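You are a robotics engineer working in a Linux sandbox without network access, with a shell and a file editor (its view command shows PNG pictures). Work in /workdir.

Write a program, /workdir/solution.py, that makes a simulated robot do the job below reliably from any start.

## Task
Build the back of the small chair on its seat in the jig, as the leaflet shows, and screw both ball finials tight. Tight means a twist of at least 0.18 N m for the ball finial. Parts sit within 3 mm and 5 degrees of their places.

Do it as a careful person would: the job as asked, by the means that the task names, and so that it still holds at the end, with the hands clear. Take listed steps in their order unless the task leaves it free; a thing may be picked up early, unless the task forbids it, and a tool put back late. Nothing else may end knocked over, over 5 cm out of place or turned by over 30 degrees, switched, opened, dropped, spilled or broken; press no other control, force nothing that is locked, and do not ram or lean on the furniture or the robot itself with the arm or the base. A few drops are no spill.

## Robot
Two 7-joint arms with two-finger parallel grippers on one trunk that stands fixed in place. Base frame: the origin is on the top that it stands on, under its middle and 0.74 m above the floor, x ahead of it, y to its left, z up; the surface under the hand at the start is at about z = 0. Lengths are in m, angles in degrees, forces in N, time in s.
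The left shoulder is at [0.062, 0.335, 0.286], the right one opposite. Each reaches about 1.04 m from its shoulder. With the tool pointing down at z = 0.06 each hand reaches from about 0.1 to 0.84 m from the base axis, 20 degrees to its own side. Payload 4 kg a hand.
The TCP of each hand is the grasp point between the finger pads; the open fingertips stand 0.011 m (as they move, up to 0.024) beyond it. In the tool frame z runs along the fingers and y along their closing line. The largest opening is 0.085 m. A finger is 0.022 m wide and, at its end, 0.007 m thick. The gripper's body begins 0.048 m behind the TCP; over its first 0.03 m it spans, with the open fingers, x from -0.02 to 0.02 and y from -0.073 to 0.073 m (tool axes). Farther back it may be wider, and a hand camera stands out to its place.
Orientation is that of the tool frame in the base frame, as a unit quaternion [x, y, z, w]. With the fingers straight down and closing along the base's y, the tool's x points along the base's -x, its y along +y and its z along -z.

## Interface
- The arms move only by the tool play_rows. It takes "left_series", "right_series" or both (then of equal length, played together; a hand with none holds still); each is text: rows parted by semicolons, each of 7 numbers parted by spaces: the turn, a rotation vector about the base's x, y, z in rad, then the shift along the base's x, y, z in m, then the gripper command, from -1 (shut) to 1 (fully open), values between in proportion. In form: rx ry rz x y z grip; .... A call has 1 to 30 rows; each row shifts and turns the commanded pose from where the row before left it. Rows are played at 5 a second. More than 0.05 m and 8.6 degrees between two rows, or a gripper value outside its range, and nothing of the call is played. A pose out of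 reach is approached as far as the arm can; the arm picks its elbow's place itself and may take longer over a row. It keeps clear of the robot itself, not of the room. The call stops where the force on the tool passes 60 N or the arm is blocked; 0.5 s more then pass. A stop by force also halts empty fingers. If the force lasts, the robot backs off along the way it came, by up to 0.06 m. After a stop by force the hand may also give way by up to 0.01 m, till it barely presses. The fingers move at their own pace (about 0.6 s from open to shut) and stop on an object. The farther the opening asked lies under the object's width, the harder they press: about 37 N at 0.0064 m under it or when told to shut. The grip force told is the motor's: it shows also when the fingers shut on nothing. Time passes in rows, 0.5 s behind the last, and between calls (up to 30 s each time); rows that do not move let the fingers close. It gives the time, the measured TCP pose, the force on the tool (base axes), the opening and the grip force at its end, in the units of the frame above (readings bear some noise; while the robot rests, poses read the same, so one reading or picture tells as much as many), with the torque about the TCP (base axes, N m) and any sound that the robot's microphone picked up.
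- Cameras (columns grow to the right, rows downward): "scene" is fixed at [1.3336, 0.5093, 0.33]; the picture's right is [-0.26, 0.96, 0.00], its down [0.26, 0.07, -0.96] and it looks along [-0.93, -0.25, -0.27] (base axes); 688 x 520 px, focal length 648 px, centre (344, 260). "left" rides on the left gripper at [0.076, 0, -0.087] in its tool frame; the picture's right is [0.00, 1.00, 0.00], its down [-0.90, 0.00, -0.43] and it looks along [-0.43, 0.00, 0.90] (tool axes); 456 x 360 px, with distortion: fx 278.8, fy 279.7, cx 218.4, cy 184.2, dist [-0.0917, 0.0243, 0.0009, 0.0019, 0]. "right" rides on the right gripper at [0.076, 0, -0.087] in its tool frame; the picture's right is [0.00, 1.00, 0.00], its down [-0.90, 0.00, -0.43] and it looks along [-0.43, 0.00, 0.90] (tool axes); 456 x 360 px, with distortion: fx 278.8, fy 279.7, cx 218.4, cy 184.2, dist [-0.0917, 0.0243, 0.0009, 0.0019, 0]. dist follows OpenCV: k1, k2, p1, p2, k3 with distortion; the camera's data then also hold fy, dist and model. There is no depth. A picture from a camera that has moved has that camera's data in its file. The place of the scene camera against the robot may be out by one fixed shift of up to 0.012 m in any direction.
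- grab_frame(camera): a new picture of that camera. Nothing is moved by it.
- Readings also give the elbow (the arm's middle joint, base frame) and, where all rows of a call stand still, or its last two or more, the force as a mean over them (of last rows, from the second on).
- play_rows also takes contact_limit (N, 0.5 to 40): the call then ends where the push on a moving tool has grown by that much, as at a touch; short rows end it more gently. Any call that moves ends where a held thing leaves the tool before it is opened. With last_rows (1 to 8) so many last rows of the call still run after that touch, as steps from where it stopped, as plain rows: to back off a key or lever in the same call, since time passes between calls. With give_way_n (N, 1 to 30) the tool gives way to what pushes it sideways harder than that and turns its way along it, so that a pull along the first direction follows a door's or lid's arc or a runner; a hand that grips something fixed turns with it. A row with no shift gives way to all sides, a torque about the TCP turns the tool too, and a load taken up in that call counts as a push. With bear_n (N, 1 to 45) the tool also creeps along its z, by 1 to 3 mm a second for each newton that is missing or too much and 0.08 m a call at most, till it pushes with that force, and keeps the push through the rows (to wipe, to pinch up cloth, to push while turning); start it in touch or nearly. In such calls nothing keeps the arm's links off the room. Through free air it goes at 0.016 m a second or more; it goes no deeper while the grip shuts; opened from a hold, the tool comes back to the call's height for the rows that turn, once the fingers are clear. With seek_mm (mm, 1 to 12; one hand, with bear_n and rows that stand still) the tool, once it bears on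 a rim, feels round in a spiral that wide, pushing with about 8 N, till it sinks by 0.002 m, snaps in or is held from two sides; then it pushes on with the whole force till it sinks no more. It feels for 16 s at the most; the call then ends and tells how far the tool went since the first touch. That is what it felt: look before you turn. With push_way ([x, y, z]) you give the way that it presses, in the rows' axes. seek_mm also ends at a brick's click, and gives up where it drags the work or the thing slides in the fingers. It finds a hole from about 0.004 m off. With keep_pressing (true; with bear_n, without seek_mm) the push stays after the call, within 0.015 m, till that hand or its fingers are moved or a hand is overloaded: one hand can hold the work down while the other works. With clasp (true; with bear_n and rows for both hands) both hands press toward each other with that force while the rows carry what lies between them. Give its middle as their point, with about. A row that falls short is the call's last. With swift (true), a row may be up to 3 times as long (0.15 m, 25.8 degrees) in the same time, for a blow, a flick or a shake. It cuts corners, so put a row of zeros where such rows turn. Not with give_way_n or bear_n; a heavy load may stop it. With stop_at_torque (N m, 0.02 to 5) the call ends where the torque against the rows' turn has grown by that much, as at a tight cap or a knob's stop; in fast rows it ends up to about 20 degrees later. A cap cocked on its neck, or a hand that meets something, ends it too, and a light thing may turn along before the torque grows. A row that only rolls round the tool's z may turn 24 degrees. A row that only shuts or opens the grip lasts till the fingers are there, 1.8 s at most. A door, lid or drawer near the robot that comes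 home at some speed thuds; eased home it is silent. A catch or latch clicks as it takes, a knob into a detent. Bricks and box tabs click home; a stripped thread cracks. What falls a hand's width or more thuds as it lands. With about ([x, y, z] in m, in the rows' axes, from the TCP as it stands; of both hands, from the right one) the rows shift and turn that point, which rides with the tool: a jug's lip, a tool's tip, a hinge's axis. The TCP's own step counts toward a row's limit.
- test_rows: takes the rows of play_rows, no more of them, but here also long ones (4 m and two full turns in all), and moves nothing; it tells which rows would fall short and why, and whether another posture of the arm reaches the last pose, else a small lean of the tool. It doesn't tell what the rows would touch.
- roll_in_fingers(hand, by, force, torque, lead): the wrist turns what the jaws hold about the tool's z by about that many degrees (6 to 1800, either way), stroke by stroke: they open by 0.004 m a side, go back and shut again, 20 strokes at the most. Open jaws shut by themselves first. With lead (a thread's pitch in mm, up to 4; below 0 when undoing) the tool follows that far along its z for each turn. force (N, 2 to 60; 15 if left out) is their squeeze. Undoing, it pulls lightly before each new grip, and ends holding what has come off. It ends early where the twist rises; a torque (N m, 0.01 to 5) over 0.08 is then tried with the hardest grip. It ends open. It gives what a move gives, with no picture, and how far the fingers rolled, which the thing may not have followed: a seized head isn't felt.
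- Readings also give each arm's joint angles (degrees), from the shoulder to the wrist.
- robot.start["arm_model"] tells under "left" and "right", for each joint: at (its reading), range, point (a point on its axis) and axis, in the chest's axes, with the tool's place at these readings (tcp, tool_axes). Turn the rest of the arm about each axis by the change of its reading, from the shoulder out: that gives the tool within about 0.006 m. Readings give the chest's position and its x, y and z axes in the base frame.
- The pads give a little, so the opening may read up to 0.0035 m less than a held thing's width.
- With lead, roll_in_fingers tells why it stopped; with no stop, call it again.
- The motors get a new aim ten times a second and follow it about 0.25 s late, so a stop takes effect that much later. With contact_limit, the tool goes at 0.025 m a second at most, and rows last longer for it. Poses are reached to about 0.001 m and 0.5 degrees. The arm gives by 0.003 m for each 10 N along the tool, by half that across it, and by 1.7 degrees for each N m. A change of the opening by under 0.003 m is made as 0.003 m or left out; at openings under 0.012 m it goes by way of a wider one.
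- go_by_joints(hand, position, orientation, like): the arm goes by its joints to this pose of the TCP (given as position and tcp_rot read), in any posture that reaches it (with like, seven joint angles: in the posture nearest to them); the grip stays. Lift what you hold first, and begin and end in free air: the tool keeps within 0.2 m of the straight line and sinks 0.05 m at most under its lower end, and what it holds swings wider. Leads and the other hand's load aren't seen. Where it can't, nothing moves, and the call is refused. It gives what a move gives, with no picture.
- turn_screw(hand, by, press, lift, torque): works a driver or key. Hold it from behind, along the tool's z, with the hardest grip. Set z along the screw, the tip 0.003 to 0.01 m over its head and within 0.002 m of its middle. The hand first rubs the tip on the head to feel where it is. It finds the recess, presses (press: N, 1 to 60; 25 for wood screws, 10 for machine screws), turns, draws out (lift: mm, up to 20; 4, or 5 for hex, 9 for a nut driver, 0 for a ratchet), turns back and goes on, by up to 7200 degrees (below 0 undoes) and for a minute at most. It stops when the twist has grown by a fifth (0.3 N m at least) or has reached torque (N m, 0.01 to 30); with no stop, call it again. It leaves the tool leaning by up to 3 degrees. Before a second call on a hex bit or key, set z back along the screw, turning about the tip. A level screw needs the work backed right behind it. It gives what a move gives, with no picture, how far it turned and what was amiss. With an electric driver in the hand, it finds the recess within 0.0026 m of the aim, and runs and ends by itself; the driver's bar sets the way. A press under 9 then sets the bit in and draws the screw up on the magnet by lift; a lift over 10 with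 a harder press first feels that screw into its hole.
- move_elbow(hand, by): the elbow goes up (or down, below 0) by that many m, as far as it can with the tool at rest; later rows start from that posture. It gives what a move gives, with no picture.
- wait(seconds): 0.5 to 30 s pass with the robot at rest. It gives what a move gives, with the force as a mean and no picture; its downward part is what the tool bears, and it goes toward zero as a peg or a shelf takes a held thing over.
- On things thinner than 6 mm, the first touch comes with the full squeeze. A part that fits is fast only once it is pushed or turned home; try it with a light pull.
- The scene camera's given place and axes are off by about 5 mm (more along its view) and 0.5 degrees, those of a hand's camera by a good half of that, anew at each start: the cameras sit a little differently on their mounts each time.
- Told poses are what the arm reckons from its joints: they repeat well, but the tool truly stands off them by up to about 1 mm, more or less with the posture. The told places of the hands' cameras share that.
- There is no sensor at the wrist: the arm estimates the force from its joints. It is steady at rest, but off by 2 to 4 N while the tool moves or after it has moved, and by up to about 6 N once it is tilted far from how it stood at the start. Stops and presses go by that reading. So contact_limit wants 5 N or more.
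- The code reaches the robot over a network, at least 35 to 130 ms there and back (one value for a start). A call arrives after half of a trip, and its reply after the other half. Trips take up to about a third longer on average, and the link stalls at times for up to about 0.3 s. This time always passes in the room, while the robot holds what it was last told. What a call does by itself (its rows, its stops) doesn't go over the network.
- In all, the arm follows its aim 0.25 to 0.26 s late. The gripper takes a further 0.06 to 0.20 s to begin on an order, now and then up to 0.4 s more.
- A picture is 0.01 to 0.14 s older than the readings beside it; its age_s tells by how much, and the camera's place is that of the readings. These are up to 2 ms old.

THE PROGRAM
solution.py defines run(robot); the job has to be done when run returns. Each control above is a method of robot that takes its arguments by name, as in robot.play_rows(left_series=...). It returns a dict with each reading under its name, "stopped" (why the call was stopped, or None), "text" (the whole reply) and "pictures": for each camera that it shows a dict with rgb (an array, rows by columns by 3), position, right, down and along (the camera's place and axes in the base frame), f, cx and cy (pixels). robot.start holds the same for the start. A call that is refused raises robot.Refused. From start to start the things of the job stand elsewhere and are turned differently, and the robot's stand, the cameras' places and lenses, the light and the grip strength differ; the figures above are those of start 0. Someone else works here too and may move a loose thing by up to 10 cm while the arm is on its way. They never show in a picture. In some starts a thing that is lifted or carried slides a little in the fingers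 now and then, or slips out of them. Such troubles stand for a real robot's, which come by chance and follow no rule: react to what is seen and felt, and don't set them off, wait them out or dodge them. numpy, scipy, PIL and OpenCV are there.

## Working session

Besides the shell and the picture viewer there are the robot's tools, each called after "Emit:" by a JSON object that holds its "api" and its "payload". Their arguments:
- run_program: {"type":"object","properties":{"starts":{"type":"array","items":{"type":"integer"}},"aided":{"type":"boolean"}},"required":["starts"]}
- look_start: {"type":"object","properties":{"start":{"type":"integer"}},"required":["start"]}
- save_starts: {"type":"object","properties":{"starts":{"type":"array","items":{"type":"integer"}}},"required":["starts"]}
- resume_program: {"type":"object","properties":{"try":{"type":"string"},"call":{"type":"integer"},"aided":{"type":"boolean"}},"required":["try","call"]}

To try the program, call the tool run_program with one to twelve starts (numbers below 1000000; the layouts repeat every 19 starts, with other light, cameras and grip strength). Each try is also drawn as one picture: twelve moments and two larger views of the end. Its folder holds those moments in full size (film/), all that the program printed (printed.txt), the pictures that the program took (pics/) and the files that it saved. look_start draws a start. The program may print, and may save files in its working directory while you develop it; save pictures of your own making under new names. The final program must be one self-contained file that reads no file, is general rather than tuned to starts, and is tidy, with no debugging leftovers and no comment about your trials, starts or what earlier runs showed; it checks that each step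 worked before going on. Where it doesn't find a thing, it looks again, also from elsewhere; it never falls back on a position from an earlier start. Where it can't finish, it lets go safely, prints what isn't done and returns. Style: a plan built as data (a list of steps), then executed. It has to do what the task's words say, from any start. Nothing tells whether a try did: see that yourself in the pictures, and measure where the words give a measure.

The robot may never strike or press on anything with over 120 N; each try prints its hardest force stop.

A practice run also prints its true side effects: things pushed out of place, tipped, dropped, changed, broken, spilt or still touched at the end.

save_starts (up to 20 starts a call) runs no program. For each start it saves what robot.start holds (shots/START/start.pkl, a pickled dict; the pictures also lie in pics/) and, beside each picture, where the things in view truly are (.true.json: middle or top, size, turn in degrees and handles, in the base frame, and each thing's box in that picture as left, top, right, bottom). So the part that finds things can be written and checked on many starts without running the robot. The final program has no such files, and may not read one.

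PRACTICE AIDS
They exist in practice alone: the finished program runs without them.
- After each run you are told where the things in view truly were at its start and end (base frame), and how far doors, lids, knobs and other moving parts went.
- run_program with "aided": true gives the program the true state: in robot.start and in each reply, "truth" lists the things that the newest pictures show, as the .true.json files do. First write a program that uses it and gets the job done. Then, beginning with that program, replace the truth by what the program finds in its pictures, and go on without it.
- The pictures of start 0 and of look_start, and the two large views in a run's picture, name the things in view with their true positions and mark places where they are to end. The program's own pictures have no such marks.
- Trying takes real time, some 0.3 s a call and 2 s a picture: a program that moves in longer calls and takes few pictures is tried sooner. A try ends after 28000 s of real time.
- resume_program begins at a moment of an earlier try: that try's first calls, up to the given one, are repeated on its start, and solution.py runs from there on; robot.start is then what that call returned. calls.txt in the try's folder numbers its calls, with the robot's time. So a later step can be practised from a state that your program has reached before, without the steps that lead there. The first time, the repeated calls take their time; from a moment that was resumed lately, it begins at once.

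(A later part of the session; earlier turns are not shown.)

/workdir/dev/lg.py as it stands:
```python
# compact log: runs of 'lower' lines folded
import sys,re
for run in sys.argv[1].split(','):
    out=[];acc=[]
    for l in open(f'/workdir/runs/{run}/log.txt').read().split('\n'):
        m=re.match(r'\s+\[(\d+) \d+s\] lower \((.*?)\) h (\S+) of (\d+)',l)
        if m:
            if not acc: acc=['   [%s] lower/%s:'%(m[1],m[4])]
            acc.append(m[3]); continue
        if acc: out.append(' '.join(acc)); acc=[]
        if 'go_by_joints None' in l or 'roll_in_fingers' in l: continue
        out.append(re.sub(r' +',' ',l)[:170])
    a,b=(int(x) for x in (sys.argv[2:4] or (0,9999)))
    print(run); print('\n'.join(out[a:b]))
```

```bash
cd /workdir; cat src/00_head.py src/20_kit.py src/80_plan.py
```

```text
"""Build the back of the small chair on its seat and screw both ball finials tight.

The left hand does the work. The right hand watches what it holds from the side, and helps to
turn over a rail that has fallen. Only the shapes of the kit are known beforehand: every place is
found by fitting their outlines to the pictures. Lengths are in m, angles in degrees, poses are
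4 x 4 matrices in the base frame.
"""
import itertools
import math
from collections import namedtuple
from contextlib import contextmanager, suppress
from functools import lru_cache

import cv2
import numpy as np
from scipy import ndimage
from scipy.spatial import ConvexHull
from scipy.spatial.transform import Rotation

MM = 0.001
X, Y, Z = np.eye(3)
RANDOM = np.random.default_rng(0)


class Setback(Exception):
    """Something did not go as meant; the step may be tried again."""


class Slip(Setback):
    """A part has left the fingers."""


# ---------------------------------------------------------------------------------- poses

def shift(x=0.0, y=0.0, z=0.0):
    pose = np.eye(4)
    pose[:3, 3] = x, y, z
    return pose


def turn(axis, degrees=None):
    """A turn about an axis; without degrees, the axis is a rotation vector in rad."""
    vector = np.array(axis, float) * (1.0 if degrees is None else math.radians(degrees))
    pose = np.eye(4)
    pose[:3, :3] = cv2.Rodrigues(vector)[0]
    return pose


def frame(x, z, origin):
    """The pose with this z axis, and with its x axis as near to x as can be."""
    z = unit(z)
    y = unit(np.cross(z, x))
    pose = shift(*origin)
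    pose[:3, :3] = np.column_stack([np.cross(y, z), y, z])
    return pose


def unit(vectors):
    vectors = np.asarray(vectors, float)
    return vectors / (np.linalg.norm(vectors, axis=-1, keepdims=True) + 1e-12)


def inverse(pose):
    back = np.eye(4)
    back[:3, :3] = pose[:3, :3].T
    back[:3, 3] = -pose[:3, :3].T @ pose[:3, 3]
    return back


def carry(pose, points):
    return np.asarray(points, float) @ pose[:3, :3].T + pose[:3, 3]


def turn_between(start, end):
    """The rotation vector (base axes, rad) that leads from one pose to another."""
    return Rotation.from_matrix(end[:3, :3] @ start[:3, :3].T).as_rotvec()


def apart(first, second):
    """Distance and angle between two poses."""
    return (np.linalg.norm(first[:3, 3] - second[:3, 3]),
            math.degrees(np.linalg.norm(turn_between(first, second))))


def heading(degrees):
    return np.array([math.cos(math.radians(degrees)), math.sin(math.radians(degrees)), 0.0])


def azimuth(vector):
    return math.degrees(math.atan2(vector[1], vector[0]))


def raised(poses, height):
    poses = np.array(poses)
    poses[..., 2, 3] += height
    return poses


def between(start, end, step=0.04, angle=8.0, windings=0, least=1):
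    """Poses on the straight way to end, with so many extra turns about their own z."""
    swing = unit(np.cross(start[:3, 2], end[:3, 2])) * math.acos(np.clip(start[:3, 2] @ end[:3, 2], -1, 1))
    left = inverse(turn(swing) @ start) @ end
    roll = math.atan2(left[1, 0], left[0, 0]) + windings * math.tau
    way = end[:3, 3] - start[:3, 3]
    count = max(least, math.ceil(np.linalg.norm(way) / step),
                math.ceil(math.degrees(math.hypot(roll, np.linalg.norm(swing))) / angle))
    poses = []
    for share in np.arange(1, count + 1) / count:
        pose = turn(swing * share) @ start @ turn(roll * share * Z)
        pose[:3, 3] = start[:3, 3] + share * way
        poses.append(pose)
    return poses


def hole(diameter, x, z, y=0.0):
    return ring(diameter / 2, z, x, sides=12) + (0, y, 0)


def place(x, y, z):
    return shift(x * MM, y * MM, z * MM)


def half_turns(count):
    return [turn(Z, 360 * i / count) for i in range(count)]


# A grip: a point on the part's middle line (mm), the closing line, the width there (mm), a cost.
Grip = namedtuple("Grip", "point across width cost")


class Kind:
    """A kind of part. Its z points up in the chair, from its foot; symmetry counts its like turns."""

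    def __init__(self, name, solid, symmetry, grips, dark=False):
        self.name, self.solid, self.dark, self.grips = name, solid, dark, [Grip(*grip) for grip in grips]
        self.alike = half_turns(symmetry)
        self.round = symmetry > 4
        self.size = solid.high - solid.low
        self.axis = np.eye(3)[np.argmax(self.size)]
        self.length, self.thickness = self.size.max(), np.sort(self.size)[:2].mean()
        self.ends = solid.middle + np.outer((-0.5, 0.5), self.size * self.axis)
        faces = ConvexHull(solid.corners - solid.middle).equations
        plumb = -faces[:, :3] * faces[:, 3:]
        self.beds = faces[(plumb @ faces[:, :3].T + faces[:, 3]).max(1) < 1e-5, :3]  # the sides it can lie on


POST = Kind("post", Solid([
    box((-7, 7), (-7, 7), (0, 18)),
    box((-12, 12), (-12, 12), (18, 52)),
    turned((52, 9), (193, 8)), turned((193, 6), (220, 6), (222, 4.5)),
    turned((222, 2.5), (233, 2.5), sides=8)], spacing=3), 4,
    [((0, 0, 38), X, 24, 0)] + [((0, 0, z), across, 17, 2) for z in (75, 110, 150) for across in (X, unit(X + Y))])

SPINDLE = Kind("spindle", Solid([
    turned((0, 3.5), (2, 5), (12, 5)), turned((12, 7.5), (18, 7.5), (23, 6)),
    turned((23, 6), (29, 7), (47, 8.5), (100, 6)), turned((100, 6), (132, 6)),
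    turned((132, 4.5), (139, 4.5), (143, 2.5))], spacing=2.5), 24,
    [((0, 0, 116), X, 12, 0), ((0, 0, 85), X, 14, 1.5), ((0, 0, 47), X, 17, 2), ((0, 0, 15), X, 15, 3)])

SPLAT = Kind("splat", Solid([
    board(8, (0, 18.5), (2, 20), (12, 20)), board(8, (12, 24), (16, 24), (25, 15.5)),
    board(8, (25, 15.5), (35, 14)), board(8, (35, 14), (60, 24.5), (78, 28), (97, 24), (110, 13)),
    board(8, (110, 13), (119, 13)), board(8, (119, 13), (127.5, 20), (131, 20)),
    board(8, (131, 15), (139, 15), (143, 12))], spacing=3), 2,
    [((0, 0, 111), Y, 8, 0), ((0, 0, 78), Y, 8, 1), ((0, 0, 78), X, 56, 1),
     ((0, 0, 129), X, 40, 2), ((0, 0, 14), X, 48, 3)], dark=True)

RAIL = Kind("lower rail", Solid(
    [box((-145, 145), (-15, 15), (0, 20))],
    [(hole(18.8, x, z), facing) for x in (-125, 125) for z, facing in ((20, Z), (0, -Z))]
    + [(hole(10.6, x, 20), Z) for x in (-88, -52, 52, 88)] + [(slot(0, 0, 40.8, 8.8, 20), Z)],
    spacing=4, creased=True), 2,
    [((x, 0, 10), across, width, abs(x) / 30) for x in (0, -35, 35, -70, 70)
     for across, width in ((Y, 30), (Z, 20))])

CREST = Kind("crest rail", Solid(
    [box((-148, 148), (-11, 11), (0, 30)),
     [(x, y, 46 - 16 * (x / 98) ** 2) for x in range(-98, 99, 14) for y in (-11, 11)]],
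    [(hole(12.8, x, z), facing) for x in (-125, 125) for z, facing in ((30, Z), (0, -Z))],
    spacing=4, creased=True), 2,
    [((x, 0, 24), Y, 22, abs(x) / 30) for x in (0, -35, 35, -70, 70)] + [((0, 0, 23), Z, 46, 0)])

FINIAL = Kind("finial", Solid([
    turned((0, 10), (5, 10), (8, 7.3)), turned((8, 7.3), (14, 7.3)),
    turned(*[(24 - 13.6 * math.cos(a), 13.6 * math.sin(a)) for a in np.linspace(0.55, 2.95, 9)])],
    spacing=2), 24,
    [((0, 0, 24), X, 27, 0), ((0, 0, 19), Z, 37.5, 6)], dark=True)

# The jig with the seat in it. Its x runs along the chair's back, its y from the front to the back.
SEAT_TOP = 37
SEAT = [(side * x, y, z) for side in (-1, 1) for z in (12, SEAT_TOP) for x, y in
        [(146, 120), (150, 116)]
        + [(90 + 60 * math.cos(a), -60 - 60 * math.sin(a)) for a in np.linspace(0, math.pi / 2, 7)]]
SEAT_FACE = Solid([[(x, y, SEAT_TOP + (z - SEAT_TOP) / 100) for x, y, z in SEAT]], spacing=1000)
MORTISES = [(slot(x, 95, 14.6, 14.6, SEAT_TOP), Z) for x in (-125, 125)]
JIG = Solid([box((-175, 175), (-145, 145), (0, 12)), SEAT]
            + [box((side * 150.5, side * 170.5), (-60, 100), (12, 24)) for side in (-1, 1)]
            + [box((-80, 80), (side * 120.5, side * 140.5), (12, 24)) for side in (-1, 1)],
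            MORTISES, spacing=6)

LIGHT, DARK = [JIG, *(kind.solid for kind in (POST, SPINDLE, RAIL, CREST))], [SPLAT.solid, FINIAL.solid]

RACK = Solid([box((-90, 90), (-95, 95), (0, 24))], spacing=4)
RACK_HOLES = ([(POST, place(x, 65, 6)) for x in (-35, 35)]
              + [(SPINDLE, place(x, 0, 12)) for x in (-66, -22, 22, 66)] + [(SPLAT, place(0, -70, 12))])

LEAFLET = Solid([box((-210, 210), (-96, -93), (0,)) + box((-210, 210), (44, 47), (265,)),
                 box((-210, 210), (-93, 96), (0, 2)),
                 box((-150, 150), (-90, 90), (2,)) + box((-150, 150), (10,), (200,))], spacing=8)
TABLE = Solid([box((-2000, 2000), (-2000, 2000), (-50, 0))], spacing=4000)
COLUMN = Solid([turned((0, 48), (350, 48), sides=10)], spacing=15)  # the foot of an arm
MAST_FOOT = [turned((0, 48), (42, 48)), turned((42, 42), (88, 42)), box((-120, 72), (-28, 28), (88, 110))]
MAST, ROUND_MAST = (Solid([*MAST_FOOT, turned((0, radius), (900, radius), sides=10) + (-30, -15, 0)], spacing=15)
                    for radius in (35, 50))
UNKNOWN = Solid([box((-2000, 2000), (-2000, 2000), (0, 270))], spacing=4000)  # before the first look


# Points on the edges of the open pads in the tool frame, and the ways from their dark to their bright sides.
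PAD_EDGES = np.hstack([np.array([np.linspace(start, end, 14)[1:-1] * MM, [way] * 12]) * (1, side, 1)
                       for side in (-1, 1) for start, end, way in (
                           ((10.7, 43.9, 11), (10.7, 43.9, -25.9), Y), ((10.7, 43.9, -25.9), (10.7, 48.9, -25.9), Z),
                           ((10.7, 42.6, 11), (-10.7, 42.6, 11), Z), ((-10.7, 42.6, 11), (-10.7, 42.6, -18), -X))])


def fingertip(width):
    """How far the fingertips stand beyond the TCP at this opening, both in mm."""
    return 24 - 13 * (max(width - 20, 0) / 65) ** 2


@lru_cache(maxsize=None)
def gripper(width):
    """A hand up to its wrist in the tool frame, at this opening in mm."""
    half, tip = width / 2, fingertip(width)
    finger = [box((-11, 11), (half, half + 7), (tip - 37, tip)),
              box((-13.5, 13.5), (half + 4, half + 12), (tip - 37, tip - 6))
              + box((-13.5, 13.5), (half + 22,), (tip - 32,)),
              box((-20, 20), (half + 4, half + 30), (tip - 39,))
              + box((-20, 20), (8,), (-55,)) + box((-20, 20), (8, 62 + width / 8), (-70, -92))]
    pieces = [np.multiply(piece, (1, side, 1)) for piece in finger for side in (-1, 1)]
    return Solid(pieces + [box((-20, 20), (-30, 30), (-48,)) + box((-36, 36), (-38, 38), (-95,)),
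                           box((-54, 0), (-19, 19), (-120, -80)),
                           box((30, 98), (-23, 23), (-118, -78)),
                           box((0, 84), (-46, 46), (-170, -133)),
                           turned((-355, 48), (-135, 48), (-100, 40), sides=10)], spacing=7)


# ------------------------------------------------------------------------------- the plan

Step = namedtuple("Step", "title action arguments")

# A part's spot is that of its foot in the jig's frame; for a finial, its thread's length follows. All in mm.
PLAN = [
    Step("find the jig and the parts", Cell.survey, ()),
    Step("first post", Cell.build, (POST, (125, 95, 19))),
    Step("second post", Cell.build, (POST, (-125, 95, 19))),
    Step("lower rail", Cell.build, (RAIL, (0, 95, 71))),
    Step("first spindle", Cell.build, (SPINDLE, (88, 95, 79))),
    Step("second spindle", Cell.build, (SPINDLE, (52, 95, 79))),
    Step("third spindle", Cell.build, (SPINDLE, (-52, 95, 79))),
    Step("fourth spindle", Cell.build, (SPINDLE, (-88, 95, 79))),
    Step("splat", Cell.build, (SPLAT, (0, 95, 79))),
    Step("crest rail", Cell.build, (CREST, (0, 95, 212))),
    Step("first finial", Cell.screw_on, (FINIAL, (125, 95, 242), 6)),
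    Step("second finial", Cell.screw_on, (FINIAL, (-125, 95, 242), 6)),
    Step("look the back over", Cell.check, ()),
]
ATTEMPTS = 12


def carry_out(cell, step):
    for _ in range(ATTEMPTS):
        try:
            cell.let_go()
            step.action(cell, *step.arguments)
            print(f"done: {step.title}")
            return True
        except (Setback, cell.robot.Refused) as setback:
            print(f"{step.title}: {setback}")
    return False


def run(robot):
    cell = Cell(robot)
    left_over = list(itertools.dropwhile(lambda step: carry_out(cell, step), PLAN))
    if left_over:
        print("not done:", ", ".join(step.title for step in left_over))
    try:
        cell.let_go()
        cell.travel(cell.right, cell.wayside)
    except (Setback, robot.Refused) as setback:
        print(f"clearing the hands: {setback}")
```

```bash
cd /workdir; sed -n 268,372p src/70_cell.py; cat dev/nlog.py dev/res.py dev/resv.py /tmp/tw.py /tmp/s4.py
```

```text
    def inspect(self, part, goal, thread=0.0):
        """See where a part is that was left at its goal: at a glance, and closely if there is any doubt."""
        self.travel(self.right, self.lookout)
        guesses = [raised(goal, height * MM) for height in (0, 5, 10)]
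        found = best_fit([self.look(self.right), self.look(self.left)], part.kind.solid, guesses,
                         (0.5, 0.5, 4, 0.5, 0.5, 0.5), self.things(part), reaches=(4, 3, 2, 2))
        if found.quality > 0.48:
            part.leave(found.pose, sure=True)
        if not (part.sure and part.sits(goal, thread)):
            self.locate(part, goal)

    # ----------------------------------------------------------------------- handling

    def withdraw(self, hand):
        """Go straight up till the fingers are free to open, and open them."""
        room = self.room(hand)
        for height in np.arange(0.04, 0.3, 0.02):
            high = hand.lifted(hand.aim, hand.aim[2, 3] + height)
            if room.clear(gripper(OPEN), high, 15 * MM):
                break
        hand.move(high, 0.015)
        hand.jaws(OPEN)

    def shut_on(self, hand, part, hold):
        """Close the fingers on a part. They centre and align it, but for what lies in the pads' plane."""
        miss = inverse(hand.pose) @ hold.pose @ hold.grasp.pose
        hand.jaws(max(hold.grasp.width - 10, 0))  # no farther: the fingertips come forward as they close
        if not -6.5 < hand.width - hold.grasp.width < 4:
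            hand.jaws(hold.opening)
            if not part.hand:
                part.lose()
            raise Setback(f"the fingers did not close on the {part.kind.name} as they should")
        hand.opening = 0
        return shift(miss[0, 3], 0, miss[2, 3]) @ turn(Y * miss[0, 2]) @ inverse(hold.grasp.pose)

    def reach_for(self, hand, part, hold):
        """Bring the open fingers round a part, after a last look that it is still there."""
        hand.jaws(hold.opening)
        self.travel(hand, raised(hold.pose @ hold.grasp.pose, HOVER))
        part.sure = False
        found = fit([self.look(hand)], part.kind.solid, hold.pose, (1, 1, 0.3, 0.3, 0.3, 0.3), self.things(part))
        if found.count > 15 and (found.quality < 0.4 or apart(found.pose, hold.pose)[0] > 3.5 * MM):
            raise Setback(f"the {part.kind.name} is no longer where it was")
        tool = hold.pose @ hold.grasp.pose
        hand.settle(raised(tool, HOVER), 12 * MM * Z)
        hand.feel(raised(hand.aim, tool[2, 3] - hand.pose[2, 3]), 8)
        if hand.pose[2, 3] - tool[2, 3] > 3 * MM:
            raise Setback(f"the fingers met something over the {part.kind.name}")

    def pick(self, hand, part, hold):
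        part.fumbles += 1
        self.reach_for(hand, part, hold)
        part.join(hand, self.shut_on(hand, part, hold))
        self.taken, part.fumbles, part.nudges = hold, 0, 0
        if hold.lead and 0.94 < part.pose[2, 2] < 0.999:  # cocked in a hole, it would lift what it stands in
            foot = shift(*part.pose[:3, 3] + 6 * MM * Z)
            hand.feel(foot @ turn(np.cross(part.pose[:3, 2], Z)) @ inverse(foot) @ hand.aim, 10)
        hand.move(raised(hand.aim, hold.lead + 0.02), 0.008)

    def lower(self, hand, part, hold, aside):
        """Bring a held part down, so far aside of its goal, till it bears. Tells how high it then stands."""
        def height():
            return part.pose[2, 3] - hold.pose[2, 3]

        tool = hold.pose @ inverse(part.local)
        tool[:3, 3] += (aside[0] * np.cross(tool[:3, 1], Z) + aside[1] * tool[:3, 1]) * MM
        over = hand.lifted(tool, tool[2, 3] + hold.lead + min(height() + 4 * MM, HOVER))
        hand.move(raised(hand.aim, over[2, 3] - hand.aim[2, 3]), 0.008)
        hand.move(over)
        hand.settle(over, part.local[:3, 3])
        hand.feel(raised(hand.aim, -height() - 0.012), *((9, 0.003) if hold.lead > SHALLOW else (6, FINE)))
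        if aside is not ON_RIM and 0 < hold.lead < SHALLOW and height() > 1.5 * MM:
            if part.kind is POST:  # held so near its foot, it doesn't swing when it drags
                hand.seek()
            elif height() < hold.lead - 1.2 * MM:
                hand.feel(raised(hand.aim, -height() - 2 * MM), 10, FINE)
        if aside is not ON_RIM and hold.lead and height() < -8 * MM:
            raise Setback(f"the {part.kind.name} finds nothing to bear on")
        return height()

    def insert(self, hand, part, hold, pecks):
        """Peck round till a part goes in. Each touch on the rim of a shallow hole tells anew how it is held."""
        if not 0 < hold.lead < SHALLOW:
            return any(self.lower(hand, part, hold, aside) < 5 * MM or not hold.lead for aside in pecks)
        for aside in [ON_RIM, *(pecks[:1] if part.kind is POST else pecks), pecks[0]]:
            height = self.lower(hand, part, hold, aside)
            if height < -0.5 * hold.lead:  # it went down beside what it is to stand on
                continue
            if aside is not ON_RIM and height < 0.3 * hold.lead:
                return True
            part.local = inverse(hand.pose) @ raised(part.pose, hold.lead - height)
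        return False

    def carry_low(self, hand, part, hold):
        """Carry a part low to beside its goal, so that a slip is no long fall.

        What can roll goes behind the jig, away from the table's edge, if there is room.
        """
        def stop(along, back):
            beside = shift(*self.jig[:3, :3] @ (along, back, 0)) @ hold.pose @ inverse(part.local)
            poses = [raised(beside, foot - there[2]) for foot in np.arange(0.05, min(there[2] + 0.02, 0.14), 0.01)]
            return next((pose for pose in poses if hand.ease(pose) > 0 and hand.passes(
                room, raised([pose] * 6, np.arange(6) * 0.04), 14 * MM, SAG)), None)

        here, there = carry(inverse(self.jig), [part.pose[:3, 3], hold.pose[:3, 3]])

def J(c,p): return (carry(inverse(c.jig),p)*1000).round().astype(int)
_strokes=Cell.strokes
def strokes(c,p):
    for s in _strokes(c,p):
        log('stroke','drag' if s[0] else 'push','from',J(c,s[1][:3,3]),'to',J(c,s[2][:3,3]),'tool z',(inverse(c.jig)@s[1])[:3,2].round(2),'y',(inverse(c.jig)@s[1])[:3,1].round(2),'moved',(c.jig[:3,:3].T@s[3]*1000).round()); CELL[0]=c; yield s
Cell.strokes=strokes; CELL=[None]
_nudge=Cell.nudge
def nudge(c,p):
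    f=Hand.play
    def play(h,poses,**o):
        out=f(h,poses,**o)
        if o: log('   stroke leg',list(o.values())[0],'->',J(c,h.pose[:3,3]),'aim',J(c,poses[-1][:3,3]),h.read('force').round(),(out or '')[:30])
        return out
    Hand.play=play; log('nudge',p.kind.name,J(c,carry(p.pose,p.kind.solid.middle)))
    try: _nudge(c,p)
    finally: Hand.play=f
Cell.nudge=nudge
# res.py RUN CALL [steps]: build a dev solution that goes on from the last saved state at or before CALL
import sys,pickle,subprocess,numpy as np
run,call=sys.argv[1],int(sys.argv[2]); steps=int(sys.argv[3]) if len(sys.argv)>3 else 99
s=[s for s in pickle.load(open(f'/workdir/runs/{run}/states.pkl','rb')) if s['n']<=call][-1]
np.set_printoptions(threshold=10**6,precision=7,suppress=True,linewidth=10**6)
open('/tmp/extra.py','w').write(f'''
from numpy import array, float32
STATE={s!r}
_done=sum(p[4] for p in STATE['parts'])
def _res(c): restore(c,STATE); [log('mount',h.mount.error) for h in c.hands[:0]]
PLAN[:]=[Step('restore',_res,()),*PLAN[1+_done:][:{steps}]]
''')
subprocess.run(['/workdir/dev/mk.sh','/tmp/extra.py',*sys.argv[4:]]); print('resume at call',s['n'])

# state borrowed from another run of the same layout: calibrate anew
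def _recal(c):
    for h in c.hands: h.mount=Mount()
    views=c.scan(); c.table=find_table(views); views+=c.look_round(c.left,carry(c.jig,JIG.corners)+0.03*Z,0.42,4)
    calibrate(views,c.jig,[0]*6); c.post_lookout(); TWEAK(c)
PLAN.insert(1,Step('recalibrate',_recal,()))
def TWEAK(c):
    p=[p for p in c.parts if p.kind is SPINDLE][3]; p.lose(); p.lost_at=np.array([0.25,0.35,0.05])
ATTEMPTS=1
import sys; A=sys.argv[1:]; sys.argv=['x']
exec(open('dev/st.py').read())
import time
def J(c,p): return (carry(inverse(c.jig),p)*1000).round().astype(int)
c,S=revive('043_start163',330)
p=[p for p in c.parts if p.kind is SPINDLE][3]; M=shift(*SPINDLE.solid.middle)
p.leave(shift(0.194,0.398,0.009)@turn(Z,-77+180)@turn(X,91)@inverse(M),True); print((carry(p.pose,SPINDLE.ends)*1000).round())
for h in c.hands:
    st=c.stand(h,p,p.pose); print(h.side,'lead',st.lead,'finite',np.isfinite(st.costs.min(0)).sum(),'holds',[(round(x.cost,1),(x.pose@x.grasp.pose)[:3,2].round(2).tolist()) for x in itertools.islice(st.ranked(),3)])
for n in (0,1,3,3):
    p.nudges=n; t=time.time(); sh=c.shoves(p); print(len(sh),[((w*r*1000).round()[:2].tolist()) for w,r in sh[:12]])
    for s in itertools.islice(c.strokes(p),3): print('  ',s and (s[0],(s[1][:3,3]*1000).round(),(s[2][:3,3]*1000).round(),s[1][:3,2].round(2),s[1][:3,1].round(2),(s[3]*1000).round()),'%.0fs'%(time.time()-t))
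```

```bash
cd /workdir; cat src/40_hand.py src/10_solid.py
```

```text
# ---------------------------------------------------------------------------------- hands

OPEN = 85
SAG = 0.03  # how far a part may slide down in the fingers without touching anything on its way
PITCH = 1.0  # of the studs' thread, in mm
FIRM, PROOF = 0.3, 0.2  # the twist that a finial is given, and the one that it is then tried with, in N m


class Hand:
    """An arm with its gripper and its camera. Openings are in mm."""

    def __init__(self, robot, readings, side):
        self.robot, self.readings, self.side = robot, readings, side
        model = robot.start["arm_model"][side]
        _, shoulder, _, elbow, _, wrist, _ = np.array(model["point"])
        self.shoulder = shoulder + robot.start["chest position"]
        self.upper, self.fore, self.length = np.linalg.norm(
            np.diff([shoulder, elbow, wrist, model["tcp"]], axis=0), axis=1)
        self.stretch = self.upper + self.fore - 0.008
        self.senses = np.sign([model["axis"][0][2], np.dot(model["axis"][6], model["tool_axes"][2])])
        self.aim, self.opening = self.pose, OPEN
        self.mount = Mount()
        self.load = None

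    def read(self, name):
        return np.array(self.readings[f"{self.side}_{name}"], float)

    @property
    def pose(self):
        return shift(*self.read("position")) @ turn(Rotation.from_quat(self.read("tcp_rot")).as_rotvec())

    @property
    def width(self):
        return float(self.read("width")) / MM

    @property
    def solid(self):
        return gripper(round(self.width))

    def wrist(self, poses):
        return poses[..., :3, 3] - self.length * poses[..., :3, 2] - self.shoulder

    def elbow(self, poses):
        """Where the elbow is when it is up, from the shoulder."""
        wrist = self.wrist(poses)
        span = np.linalg.norm(wrist, axis=-1, keepdims=True)
        ahead = np.minimum((self.upper ** 2 - self.fore ** 2 + span ** 2) / (2 * span), self.upper)
        upward = np.cross(unit(wrist), unit(np.cross(Z, wrist)))
        return ahead * unit(wrist) + np.sqrt(self.upper ** 2 - ahead ** 2) * upward

    @property
    def swivel(self):
        """How far the elbow has swung aside from being up."""
        elbows = self.elbow(self.pose), self.read("elbow") - self.shoulder
        up, now = unit(np.cross(self.wrist(self.pose), elbows))
        return math.degrees(math.acos(np.clip(up @ now, -1, 1)))

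    def wrist_angles(self, poses):
        """With the elbow up: how far the forearm is rolled, the wrist bent and the tool twisted."""
        wrist = self.wrist(poses)
        side, elbow = unit(np.cross(Z, wrist)), self.elbow(poses)
        forearm = unit(wrist - elbow)
        hinge = unit(np.cross(forearm, poses[..., :3, 2]))
        return np.degrees([np.arccos(np.clip((hinge * side).sum(-1), -1, 1)),
                           np.arccos(np.clip((forearm * poses[..., :3, 2]).sum(-1), -1, 1)),
                           np.arctan2(-(hinge * poses[..., :3, 0]).sum(-1), -(hinge * poses[..., :3, 1]).sum(-1))])

    def ease(self, poses, twist_limit=168):
        """How far inside its limits the arm is at these poses, in degrees or mm; below 0 out of reach."""
        wrist = self.wrist(poses)
        span, out = np.linalg.norm(wrist, axis=-1), np.linalg.norm(wrist[..., :2], axis=-1)
        roll, bend, twist = self.wrist_angles(poses)
        bearing = np.degrees(np.arctan2(wrist[..., 1], wrist[..., 0]))
        return np.min([(self.stretch - span) / MM, (span - 0.26) / MM, (out - 0.14) / MM, 132 - np.abs(bearing),
                       130 - roll, 110 - bend, bend - 12, twist_limit - np.abs(twist)], axis=0)

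    def lifted(self, pose, level):
        """The pose raised toward this height, as far as the arm reaches."""
        heights = np.linspace(0, max(level - pose[2, 3], 0), 40)
        return raised(pose, heights[self.ease(raised([pose] * 40, heights), 180) >= 0].max(initial=0))

    def aloft(self, pose, level):
        """The pose raised to this height, with the tool more upright if the arm doesn't get there otherwise."""
        for share in (0, 0.2, 0.4):
            righted = turn(np.cross(pose[:3, 2], -Z) * share) @ pose
            righted[:3, 3] = pose[:3, 3]
            righted = self.lifted(righted, level)
            if righted[2, 3] > level - 0.01:
                return righted
        return self.lifted(pose, level)

    def unwound(self, path):
        """Whether the last joint stays in its range on this way."""
        twists = np.degrees(np.unwrap(np.radians(self.wrist_angles(np.array([self.aim, *path]))[2])))
        twists += 360 * round((self.senses[1] * self.read("joint angles")[6] - twists[0]) / 360)
        return np.abs(twists).max() < max(174, abs(twists[0]) + 5) and abs(twists[-1]) < 180

    def series(self, poses):
        rows = [(*turn_between(start, end), *(end - start)[:3, 3], 2 * self.opening / OPEN - 1)
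                for start, end in zip([self.aim, *poses], poses)]
        return {f"{self.side}_series": "; ".join(" ".join(f"{v:.6f}" for v in row) for row in rows)}

    def reaches(self, path):
        sparse = path[::-math.ceil(len(path) / 30)][::-1]
        return f"{self.side} hand would fall short" not in self.robot.test_rows(**self.series(sparse))

    def call(self, control, **arguments):
        reply = getattr(self.robot, control)(**arguments)
        self.readings.update(reply)
        return reply

    def agree(self):
        """Bring the reckoned aim as near to the measured pose as the arm follows it."""
        pose = self.pose
        aim = turn(np.clip(turn_between(pose, self.aim), -0.007, 0.007)) @ pose
        aim[:3, 3] = np.clip(self.aim[:3, 3], pose[:3, 3] - 0.8 * MM, pose[:3, 3] + 0.8 * MM)
        self.aim = aim

    def play(self, poses, **options):
        """Go through these poses, one a row. Tells why the robot stopped, if it did."""
        stopped = None
        for first in range(0, len(poses), 30):
            stopped = self.call("play_rows", **self.series(poses[first:first + 30]), **options)["stopped"]
            self.aim = poses[first:first + 30][-1]
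            if stopped:
                break
        self.agree()
        if self.load and self.width < 3:
            name = self.load.kind.name
            self.load.lose()
            self.jaws(12)
            raise Slip(f"the {name} slipped out of the fingers")
        return stopped

    def follow(self, path):
        """Go along a path. Long turns are made in stages, so that the elbow can't swing down far unnoticed."""
        turning = sum(apart(*row)[1] for row in zip(path, path[1:]))
        for stage in np.array_split(path, 1 + int(turning / 50)):
            stopped = self.play(stage)
            if self.swivel > 28:
                self.call("move_elbow", hand=self.side, by=0.3)
            if stopped:
                break
        if not stopped and 2.5 * MM < apart(self.pose, path[-1])[0] < 15 * MM:
            stopped = self.play(between(self.aim, path[-1]))
        distance, angle = apart(self.pose, path[-1])
        if stopped or distance > 5 * MM or angle > 3:
            raise Setback(f"the {self.side} hand did not arrive: {stopped or 'out of reach'}")

    def move(self, goal, step=0.04):
        self.follow(between(self.aim, goal, step))

    def feel(self, goal, force, step=0.005):
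        """Go gently toward the goal. Tells whether something was met on the way."""
        return bool(self.play(between(self.aim, goal, step), contact_limit=force))

    def seek(self):
        """Feel round on a rim till the load sinks into its hole, and push it home."""
        self.call("play_rows", **self.series([self.aim] * 2), bear_n=10, seek_mm=5, push_way=[0, 0, -1])
        self.aim = self.pose

    def settle(self, goal, point):
        """Work off what is left of the miss at a point of the tool; the arm takes whole mm."""
        for attempt in range(4):
            spin = turn_between(self.pose, goal)
            spin *= (np.abs(spin) > 0.006) * (attempt == 0)
            miss = carry(goal, point) - carry(self.pose, point)
            step = np.round(miss / (1.15 * MM)) * MM * (not spin.any())
            if not (spin.any() or step.any()):
                break
            aim = turn(spin) @ self.aim
            aim[:3, 3] = self.aim[:3, 3] + step
            self.play(between(self.aim, aim))

    def jaws(self, opening):
        if opening != self.opening:
            self.opening = opening
            self.call("play_rows", **self.series([self.aim]))

    def screw(self):
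        """Roll what stands between the fingers tight. Tells whether it then bears the proof twist."""
        for _ in range(5):
            reply = self.call("roll_in_fingers", hand=self.side, by=1800, force=15, lead=PITCH, torque=FIRM)
            self.aim = self.pose
            if reply["stopped"]:
                break
        self.jaws(0)
        return bool(self.play(between(self.aim, self.aim @ turn(Z, 24), angle=1.5), stop_at_torque=PROOF))

    def passes(self, room, poses, margin, sag=0.0):
        """Whether the hand, and its load even if that has slid down by sag, stay clear of the room."""
        return all(room.clear(self.solid, pose, margin) and (not self.load or not sag or all(
            room.clear(self.load.kind.solid, raised(pose @ self.load.local, -drop), margin)
            for drop in (0, sag))) for pose in poses)

    def sweep(self, start, end, windings, curved):
        """Poses on the way from one to the other, straight or in an arc round the shoulder."""
        def swing(degrees):
            return shift(*self.shoulder) @ turn(Z, degrees) @ shift(*-self.shoulder)

        arc = curved * (azimuth(end[:3, 3] - self.shoulder) - azimuth(start[:3, 3] - self.shoulder))
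        poses = between(start, swing(-arc) @ end, 0.02, 4.0, windings, 1 + int(abs(arc) / 2))
        return [swing(arc * (i + 1) / len(poses)) @ pose for i, pose in enumerate(poses)]

    def sunk(self, track, room, start, end):
        """A track let down as far as is safe between these heights of its ends, so that a slip is no long fall."""
        def low(pose):
            lower = (raised(pose, -drop) for drop in np.arange(0.015, pose[2, 3] - min(start, end), 0.015))
            return [pose, *itertools.takewhile(lambda each: self.ease(each, 180) > 0
                                               and self.passes(room, [each], 12 * MM, SAG), lower)][-1][2, 3]

        needs = ndimage.maximum_filter1d([start, *map(low, track), end], 3)[1:-1]
        heights = np.minimum(np.maximum.accumulate(needs), np.maximum.accumulate(needs[::-1])[::-1])
        return [raised(pose, min(height - pose[2, 3], 0)) for pose, height in zip(track, heights)]

    def ways(self, goal, room, leave, come):
        """Free ways to the goal, the lowest first: up, across and down, with these shifts at the corners."""
        start, step = self.aim, 0.024 if self.load else 0.048
        for level in np.arange(min(start[2, 3], goal[2, 3]), 0.6, 0.03):
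            up, down = self.lifted(start, level), self.lifted(goal, level)
            first = between(up, self.aloft(leave @ up, level), 0.02)
            last = between(down, self.aloft(come @ down, level), 0.02)[::-1]
            if not (self.passes(room, [last[0], first[-1]], 12 * MM, SAG)
                    and self.passes(room, [*last, *first], 5 * MM, SAG)):
                continue
            for curved, windings in itertools.product((not self.load, bool(self.load)), (0, 1, -1)):
                across = self.sweep(first[-1], last[0], windings, curved)
                if not self.unwound(across) or not (curved or self.ease(np.array(across), 180).min() > 0):
                    continue
                across = [self.lifted(pose, level) for pose in across]
                if self.passes(room, across, 12 * MM, SAG):
                    track = [up, first[-1], *across[1:-1:2], last[0], down]
                    if self.load:
                        track = self.sunk([up, *first, *across, *last, down], room, start[2, 3], goal[2, 3])
                    stops = [start, *track, goal]
                    yield [pose for leg in zip(stops, stops[1:]) if max(apart(*leg)) > 1e-4
                           for pose in between(*leg, step, 8.4)]
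                    break

    def go(self, goal, room, doglegs=False):
        """Take the first free way that the arm can follow. Tells whether there was one."""
        distance, angle = apart(self.pose, goal)
        if distance < 2 * MM and angle < 1:
            return True
        ways = itertools.islice(self.ways(goal, room, shift(), shift()), 3)
        if doglegs:
            legs = [shift(*0.12 * heading(bearing)) for bearing in range(0, 360, 30)]
            ways = (way for ends in [(shift(), leg) for leg in legs] + [(leg, shift()) for leg in legs]
                    for way in itertools.islice(self.ways(goal, room, *ends), 1))
        way = next(filter(self.reaches, ways), None)
        if way:
            self.follow(way)
        return bool(way)

    def home(self, bearing):
        return shift(*self.shoulder[:2], 0.44) @ turn(Z, bearing) @ shift(0.38) @ turn(X, 180)

    def unwind(self, room):
        """Go up high, and there by the joints to the posture with the elbow up."""
        bearing = np.clip(azimuth(self.wrist(self.aim)), -55, 55)
        home = self.home(bearing)
        if not self.go(home, room):
            self.play(between(self.aim, self.lifted(self.aim, 0.44)))
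        with suppress(self.robot.Refused):
            self.call("go_by_joints", hand=self.side, position=home[:3, 3].tolist(),
                      orientation=Rotation.from_matrix(home[:3, :3]).as_quat().tolist(),
                      like=[float(self.senses[0] * bearing), 10, 0, 70, 0, 100, 0])
            self.aim = home
            self.agree()

    def viewpoints(self, points, distance, room, things, earlier, whim):
        """Poses from which the camera sees these points, and not as the earlier views did; the best first.

        whim lets chance have a say, so that a repeated look comes from elsewhere.
        """
        middle, options = points.mean(0), []
        sight = unit((-0.26, 0, 0.97))
        for bearing, tilt, farther in itertools.product(range(0, 360, 30), (35, 20, 0, -20, -45), (0, 0.07, 0.15)):
            pose = turn(Z, bearing) @ turn(Y, 180 - tilt)
            pose[:3, 3] = middle - pose[:3, :3] @ (CAMERA[:3, 3] + (distance + farther) * sight)
            if self.ease(pose) < 8 or abs(azimuth(self.wrist(pose))) > 82 or not self.passes(room, [pose], 25 * MM):
                continue
            eye = pose @ CAMERA
            seen = carry(inverse(eye), points)
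            across, down = (seen[:, :2] / seen[:, 2:]).T
            shown = (abs(across) < 0.72) & (down > -0.6) & ((down < 0.14) | (abs(across) < 0.25))
            shown &= ~covered(eye[:3, 3], points, things)
            fresh = min([np.linalg.norm(unit(middle - eye[:3, 3]) - unit(middle - view.pose[:3, 3]))
                         for view in earlier] + [0.9])
            effort = apart(self.aim, pose)[1] / 900 + abs(tilt) / 400 + 4 * farther
            options.append((2 * shown.mean() + fresh - effort + whim * RANDOM.random(), pose))
        return [pose for _, pose in sorted(options, key=lambda option: -option[0])]
# --------------------------------------------------------------------------------- shapes

class Solid:
    """A union of convex pieces, each given by its corners in mm, with the rims of its holes.

    Of a creased one, the edges between a lit and a shaded face are looked for, too.
    """

    def __init__(self, pieces, holes=(), spacing=5.0, creased=False):
        self.pieces = [np.asarray(piece, float) * MM for piece in pieces]
        self.spacing = spacing * MM
        planes, edges = [], []
        for corners in self.pieces:
            hull = ConvexHull(corners)
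            planes.append(np.unique(hull.equations.round(6), axis=0))
            for face, (triangle, beside) in enumerate(zip(hull.simplices, hull.neighbors)):
                for corner, other in enumerate(beside):
                    normals = hull.equations[[face, other], :3]
                    if other > face and normals[0] @ normals[1] < 0.9999:
                        edges.append((*corners[np.delete(triangle, corner)], *normals))
        self.planes = np.vstack(planes)
        self.first_plane = np.cumsum([0] + [len(group) for group in planes[:-1]])
        self.corners = np.vstack(self.pieces)
        self.low, self.high = self.corners.min(0), self.corners.max(0)
        self.middle = (self.low + self.high) / 2
        self.edges = self._sample(edges)
        self.rims = self._sample([(rim[i - 1] * MM, rim[i] * MM, facing, facing)
                                  for rim, facing in holes for i in range(len(rim))])
        points, _, first, second = self.edges.swapaxes(0, 1)
        buried = self.within(points + MM * first, 0.1 * MM) | self.within(points + MM * second, 0.1 * MM)
        self.creases = self.edges[creased & ~buried & ((first * second).sum(1) < 0.5)]
        points = np.vstack([self.corners, points])
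        cells = np.round(points / (0.7 * self.spacing))
        self.skin = points[np.unique(cells, axis=0, return_index=True)[1]]

    def _sample(self, edges):
        """Rows of (point, direction, the normals of the two faces) along the edges."""
        rows = []
        for start, end, *normals in edges:
            count = max(1, round(np.linalg.norm(end - start) / self.spacing))
            rows += [(start + (end - start) * (i + 0.5) / count, unit(end - start), *normals)
                     for i in range(count)]
        return np.array(rows, float).reshape(-1, 4, 3)

    def within(self, points, margin):
        """Which of these points lie within margin of the solid."""
        near = ((points > self.low - margin) & (points < self.high + margin)).all(1)
        heights = points[near] @ self.planes[:, :3].T + self.planes[:, 3]
        near[near] = (np.maximum.reduceat(heights, self.first_plane, axis=1) < margin).any(1)
        return near

    def depth(self, eye, rays):
        """How many of its own lengths each ray from the eye runs before it meets the solid."""
        depths = np.full(len(rays), np.inf)
        with np.errstate(divide="ignore", invalid="ignore"):
            slabs = np.sort([(self.low - eye) / rays, (self.high - eye) / rays], axis=0)
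            near = slabs[0].max(1) <= slabs[1].min(1)
            slope = rays[near] @ self.planes[:, :3].T
            reach = -(self.planes[:, :3] @ eye + self.planes[:, 3]) / slope
        enter = np.maximum.reduceat(np.where(slope < 0, reach, -np.inf), self.first_plane, axis=1)
        leave = np.minimum.reduceat(np.where(slope >= 0, reach, np.inf), self.first_plane, axis=1)
        depths[near] = np.where((enter < leave) & (enter > 0), enter, np.inf).min(1)
        return depths


def inside(things, points, margin):
    """Which points lie within margin of any of these things, each a solid with its pose."""
    return np.any([solid.within(carry(inverse(pose), points), margin) for solid, pose in things], axis=0)


class Room:
    """Things to keep clear of."""

    def __init__(self, things):
        self.things = [(solid, inverse(pose), carry(pose, solid.skin)) for solid, pose in things]
        self.lows = np.array([carry(pose, solid.corners).min(0) for solid, pose in things])
        self.highs = np.array([carry(pose, solid.corners).max(0) for solid, pose in things])

    def clear(self, solid, pose, margin):
        corners = carry(pose, solid.corners)
        close = (self.lows < corners.max(0) + margin) & (self.highs > corners.min(0) - margin)
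        back = inverse(pose)
        return not any(other.within(carry(into_other @ pose, solid.skin), margin).any()
                       or solid.within(carry(back, skin), margin).any()
                       for other, into_other, skin in itertools.compress(self.things, close.all(1)))


def box(xs, ys, zs):
    return list(itertools.product(xs, ys, zs))


def ring(radius, z, x=0.0, sides=20):
    angles = (np.arange(sides) + 0.5) * math.tau / sides
    radius *= 2 / (1 + math.cos(math.pi / sides))
    return np.column_stack([x + radius * np.cos(angles), radius * np.sin(angles), np.full(sides, z)])


def turned(*profile, sides=20):
    """A convex piece that is round about z, from (height, radius) pairs."""
    return np.vstack([ring(radius, z, sides=sides) for z, radius in profile])


def board(thickness, *profile):
    """A convex piece of a flat board in the x-z plane, from (height, half width) pairs."""
    return [corner for z, half in profile
            for corner in box((-half, half), (-thickness / 2, thickness / 2), (z,))]


def slot(x, y, length, width, z):
    return np.array([(x + i * length / 2, y + j * width / 2, z)
                     for i, j in ((-1, -1), (1, -1), (1, 1), (-1, 1))])
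```

```bash
cd /workdir; ls runs/055_start182 runs/055_start182/film | head -60; python3 dev/lg.py 055_start182 | cut -c1-220 | tail -40
```

```text
runs/055_start182:
calls.txt
film
film.png
log.txt
pics
printed.txt
shots.pkl
solution.py
states.pkl

runs/055_start182/film:
00_0s.png
01_39s.png
02_78s.png
03_132s.png
04_187s.png
05_261s.png
06_415s.png
07_587s.png
08_805s.png
09_945s.png
10_1108s.png
11_1260s.png
055_start182
done: restore
 [5] move_elbow None : [[1.0, 0.0, 0.0], [0.0, 1.0, 0.0], [0.0, 0.0, 1.0]]
 [83 834s] jig [431.9 133.7 0. ] yaw 45.10 rack [-315. 25. 0.] 45.06 lost []
 [83 834s] left [0.3 1.6 2.3] [ 0.22 0.04 -0.04] cast 0.03
 [83 834s] right [ 1.4 -0.5 4.2] [-0.07 -0.02 0.13] cast 0.00
done: recalibrate
 [102 861s] search spindle [('0.90', 502), ('0.90', 502)]
 [116 900s] confirm spindle True q0.92 n405 err[-0.3 -0.3 -0.5] tilt90/90
 [116 900s] nudge spindle [ 19 355 9]
 [116 900s] stroke push from [ 32 389 23] to [ 0 333 23] tool z [-0.41 -0.71 -0.57] y [ 0.29 0.5 -0.82] moved [-30. -52. 0.]
 [123 915s] stroke leg 8 -> [ 33 388 49] aim [ 33 388 23] [ 1. -0. 3.] stopped in row 6 (left hand): 
 [143 953s] confirm spindle True q0.92 n413 err[-0.1 -0.1 -1.3] tilt90/92
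 [143 953s] nudge spindle [ 19 355 8]
 [143 953s] stroke push from [ 33 389 23] to [ -7 320 23] tool z [-0.41 -0.71 -0.57] y [ 0.29 0.5 -0.82] moved [-37. -65. 0.]
 [149] move_elbow None : [[1.0, 0.0, 0.0], [0.0, 1.0, 0.0], [0.0, 0.0, 1.0]]
 [150 968s] stroke leg 8 -> [ 33 389 51] aim [ 33 389 23] [ 1. -1. 2.] stopped in row 5 (left hand): 
 [175 1013s] confirm spindle True q0.94 n408 err[-0.7 -0.4 -1.4] tilt90/90
 [175 1013s] nudge spindle [ 19 355 8]
 [175 1013s] stroke push from [ 19 399 22] to [ 19 365 22] tool z [ 0. -0.82 -0.57] y [ 0. -0.57 0.82] moved [ 0. -30. 0.]
 [181] move_elbow None : [[1.0, 0.0, 0.0], [0.0, 1.0, 0.0], [0.0, 0.0, 1.0]]
 [184 1034s] stroke leg 8 -> [ 19 398 61] aim [ 19 398 23] [ 0. -1. 2.] stopped in row 3 (left hand): 
 [210 1080s] confirm spindle True q0.93 n407 err[ 0. -0.1 -1.3] tilt90/92
 [210 1080s] nudge spindle [ 19 355 8]
 [210 1080s] stroke push from [ 33 389 23] to [ -7 320 23] tool z [-0.41 -0.71 -0.57] y [ 0.29 0.5 -0.82] moved [-37. -65. 0.]
 [220 1096s] stroke leg 8 -> [ 33 388 50] aim [ 33 389 24] [0. 1. 2.] stopped in row 6 (left hand): 
 [245 1141s] confirm spindle True q0.92 n406 err[-0.1 -0.2 -1.3] tilt90/92
 [245 1141s] nudge spindle [ 19 355 8]
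 [245 1141s] stroke push from [ 33 389 23] to [ 1 333 23] tool z [-0.41 -0.71 -0.57] y [ 0.29 0.5 -0.82] moved [-30. -52. 0.]
 [253 1155s] stroke leg 8 -> [ 33 389 51] aim [ 33 389 23] [ 1. -1. 2.] stopped in row 5 (left hand): 
 [278 1200s] confirm spindle True q0.93 n410 err[ 0. -0.2 -1.3] tilt90/92
 [278 1200s] nudge spindle [ 19 355 8]
 [278 1200s] stroke push from [ 33 389 23] to [ -7 320 23] tool z [-0.41 -0.71 -0.57] y [ 0.29 0.5 -0.82] moved [-37. -65. 0.]
 [285 1214s] stroke leg 8 -> [ 33 388 50] aim [ 33 388 23] [0. 0. 2.] stopped in row 5 (left hand): 
 [310 1260s] confirm spindle True q0.92 n410 err[-0.4 -0.4 -1.3] tilt90/92
first spindle: the spindle does not come to sit in its place
not done: first spindle
 [310 1260s] end; cpu 49
```

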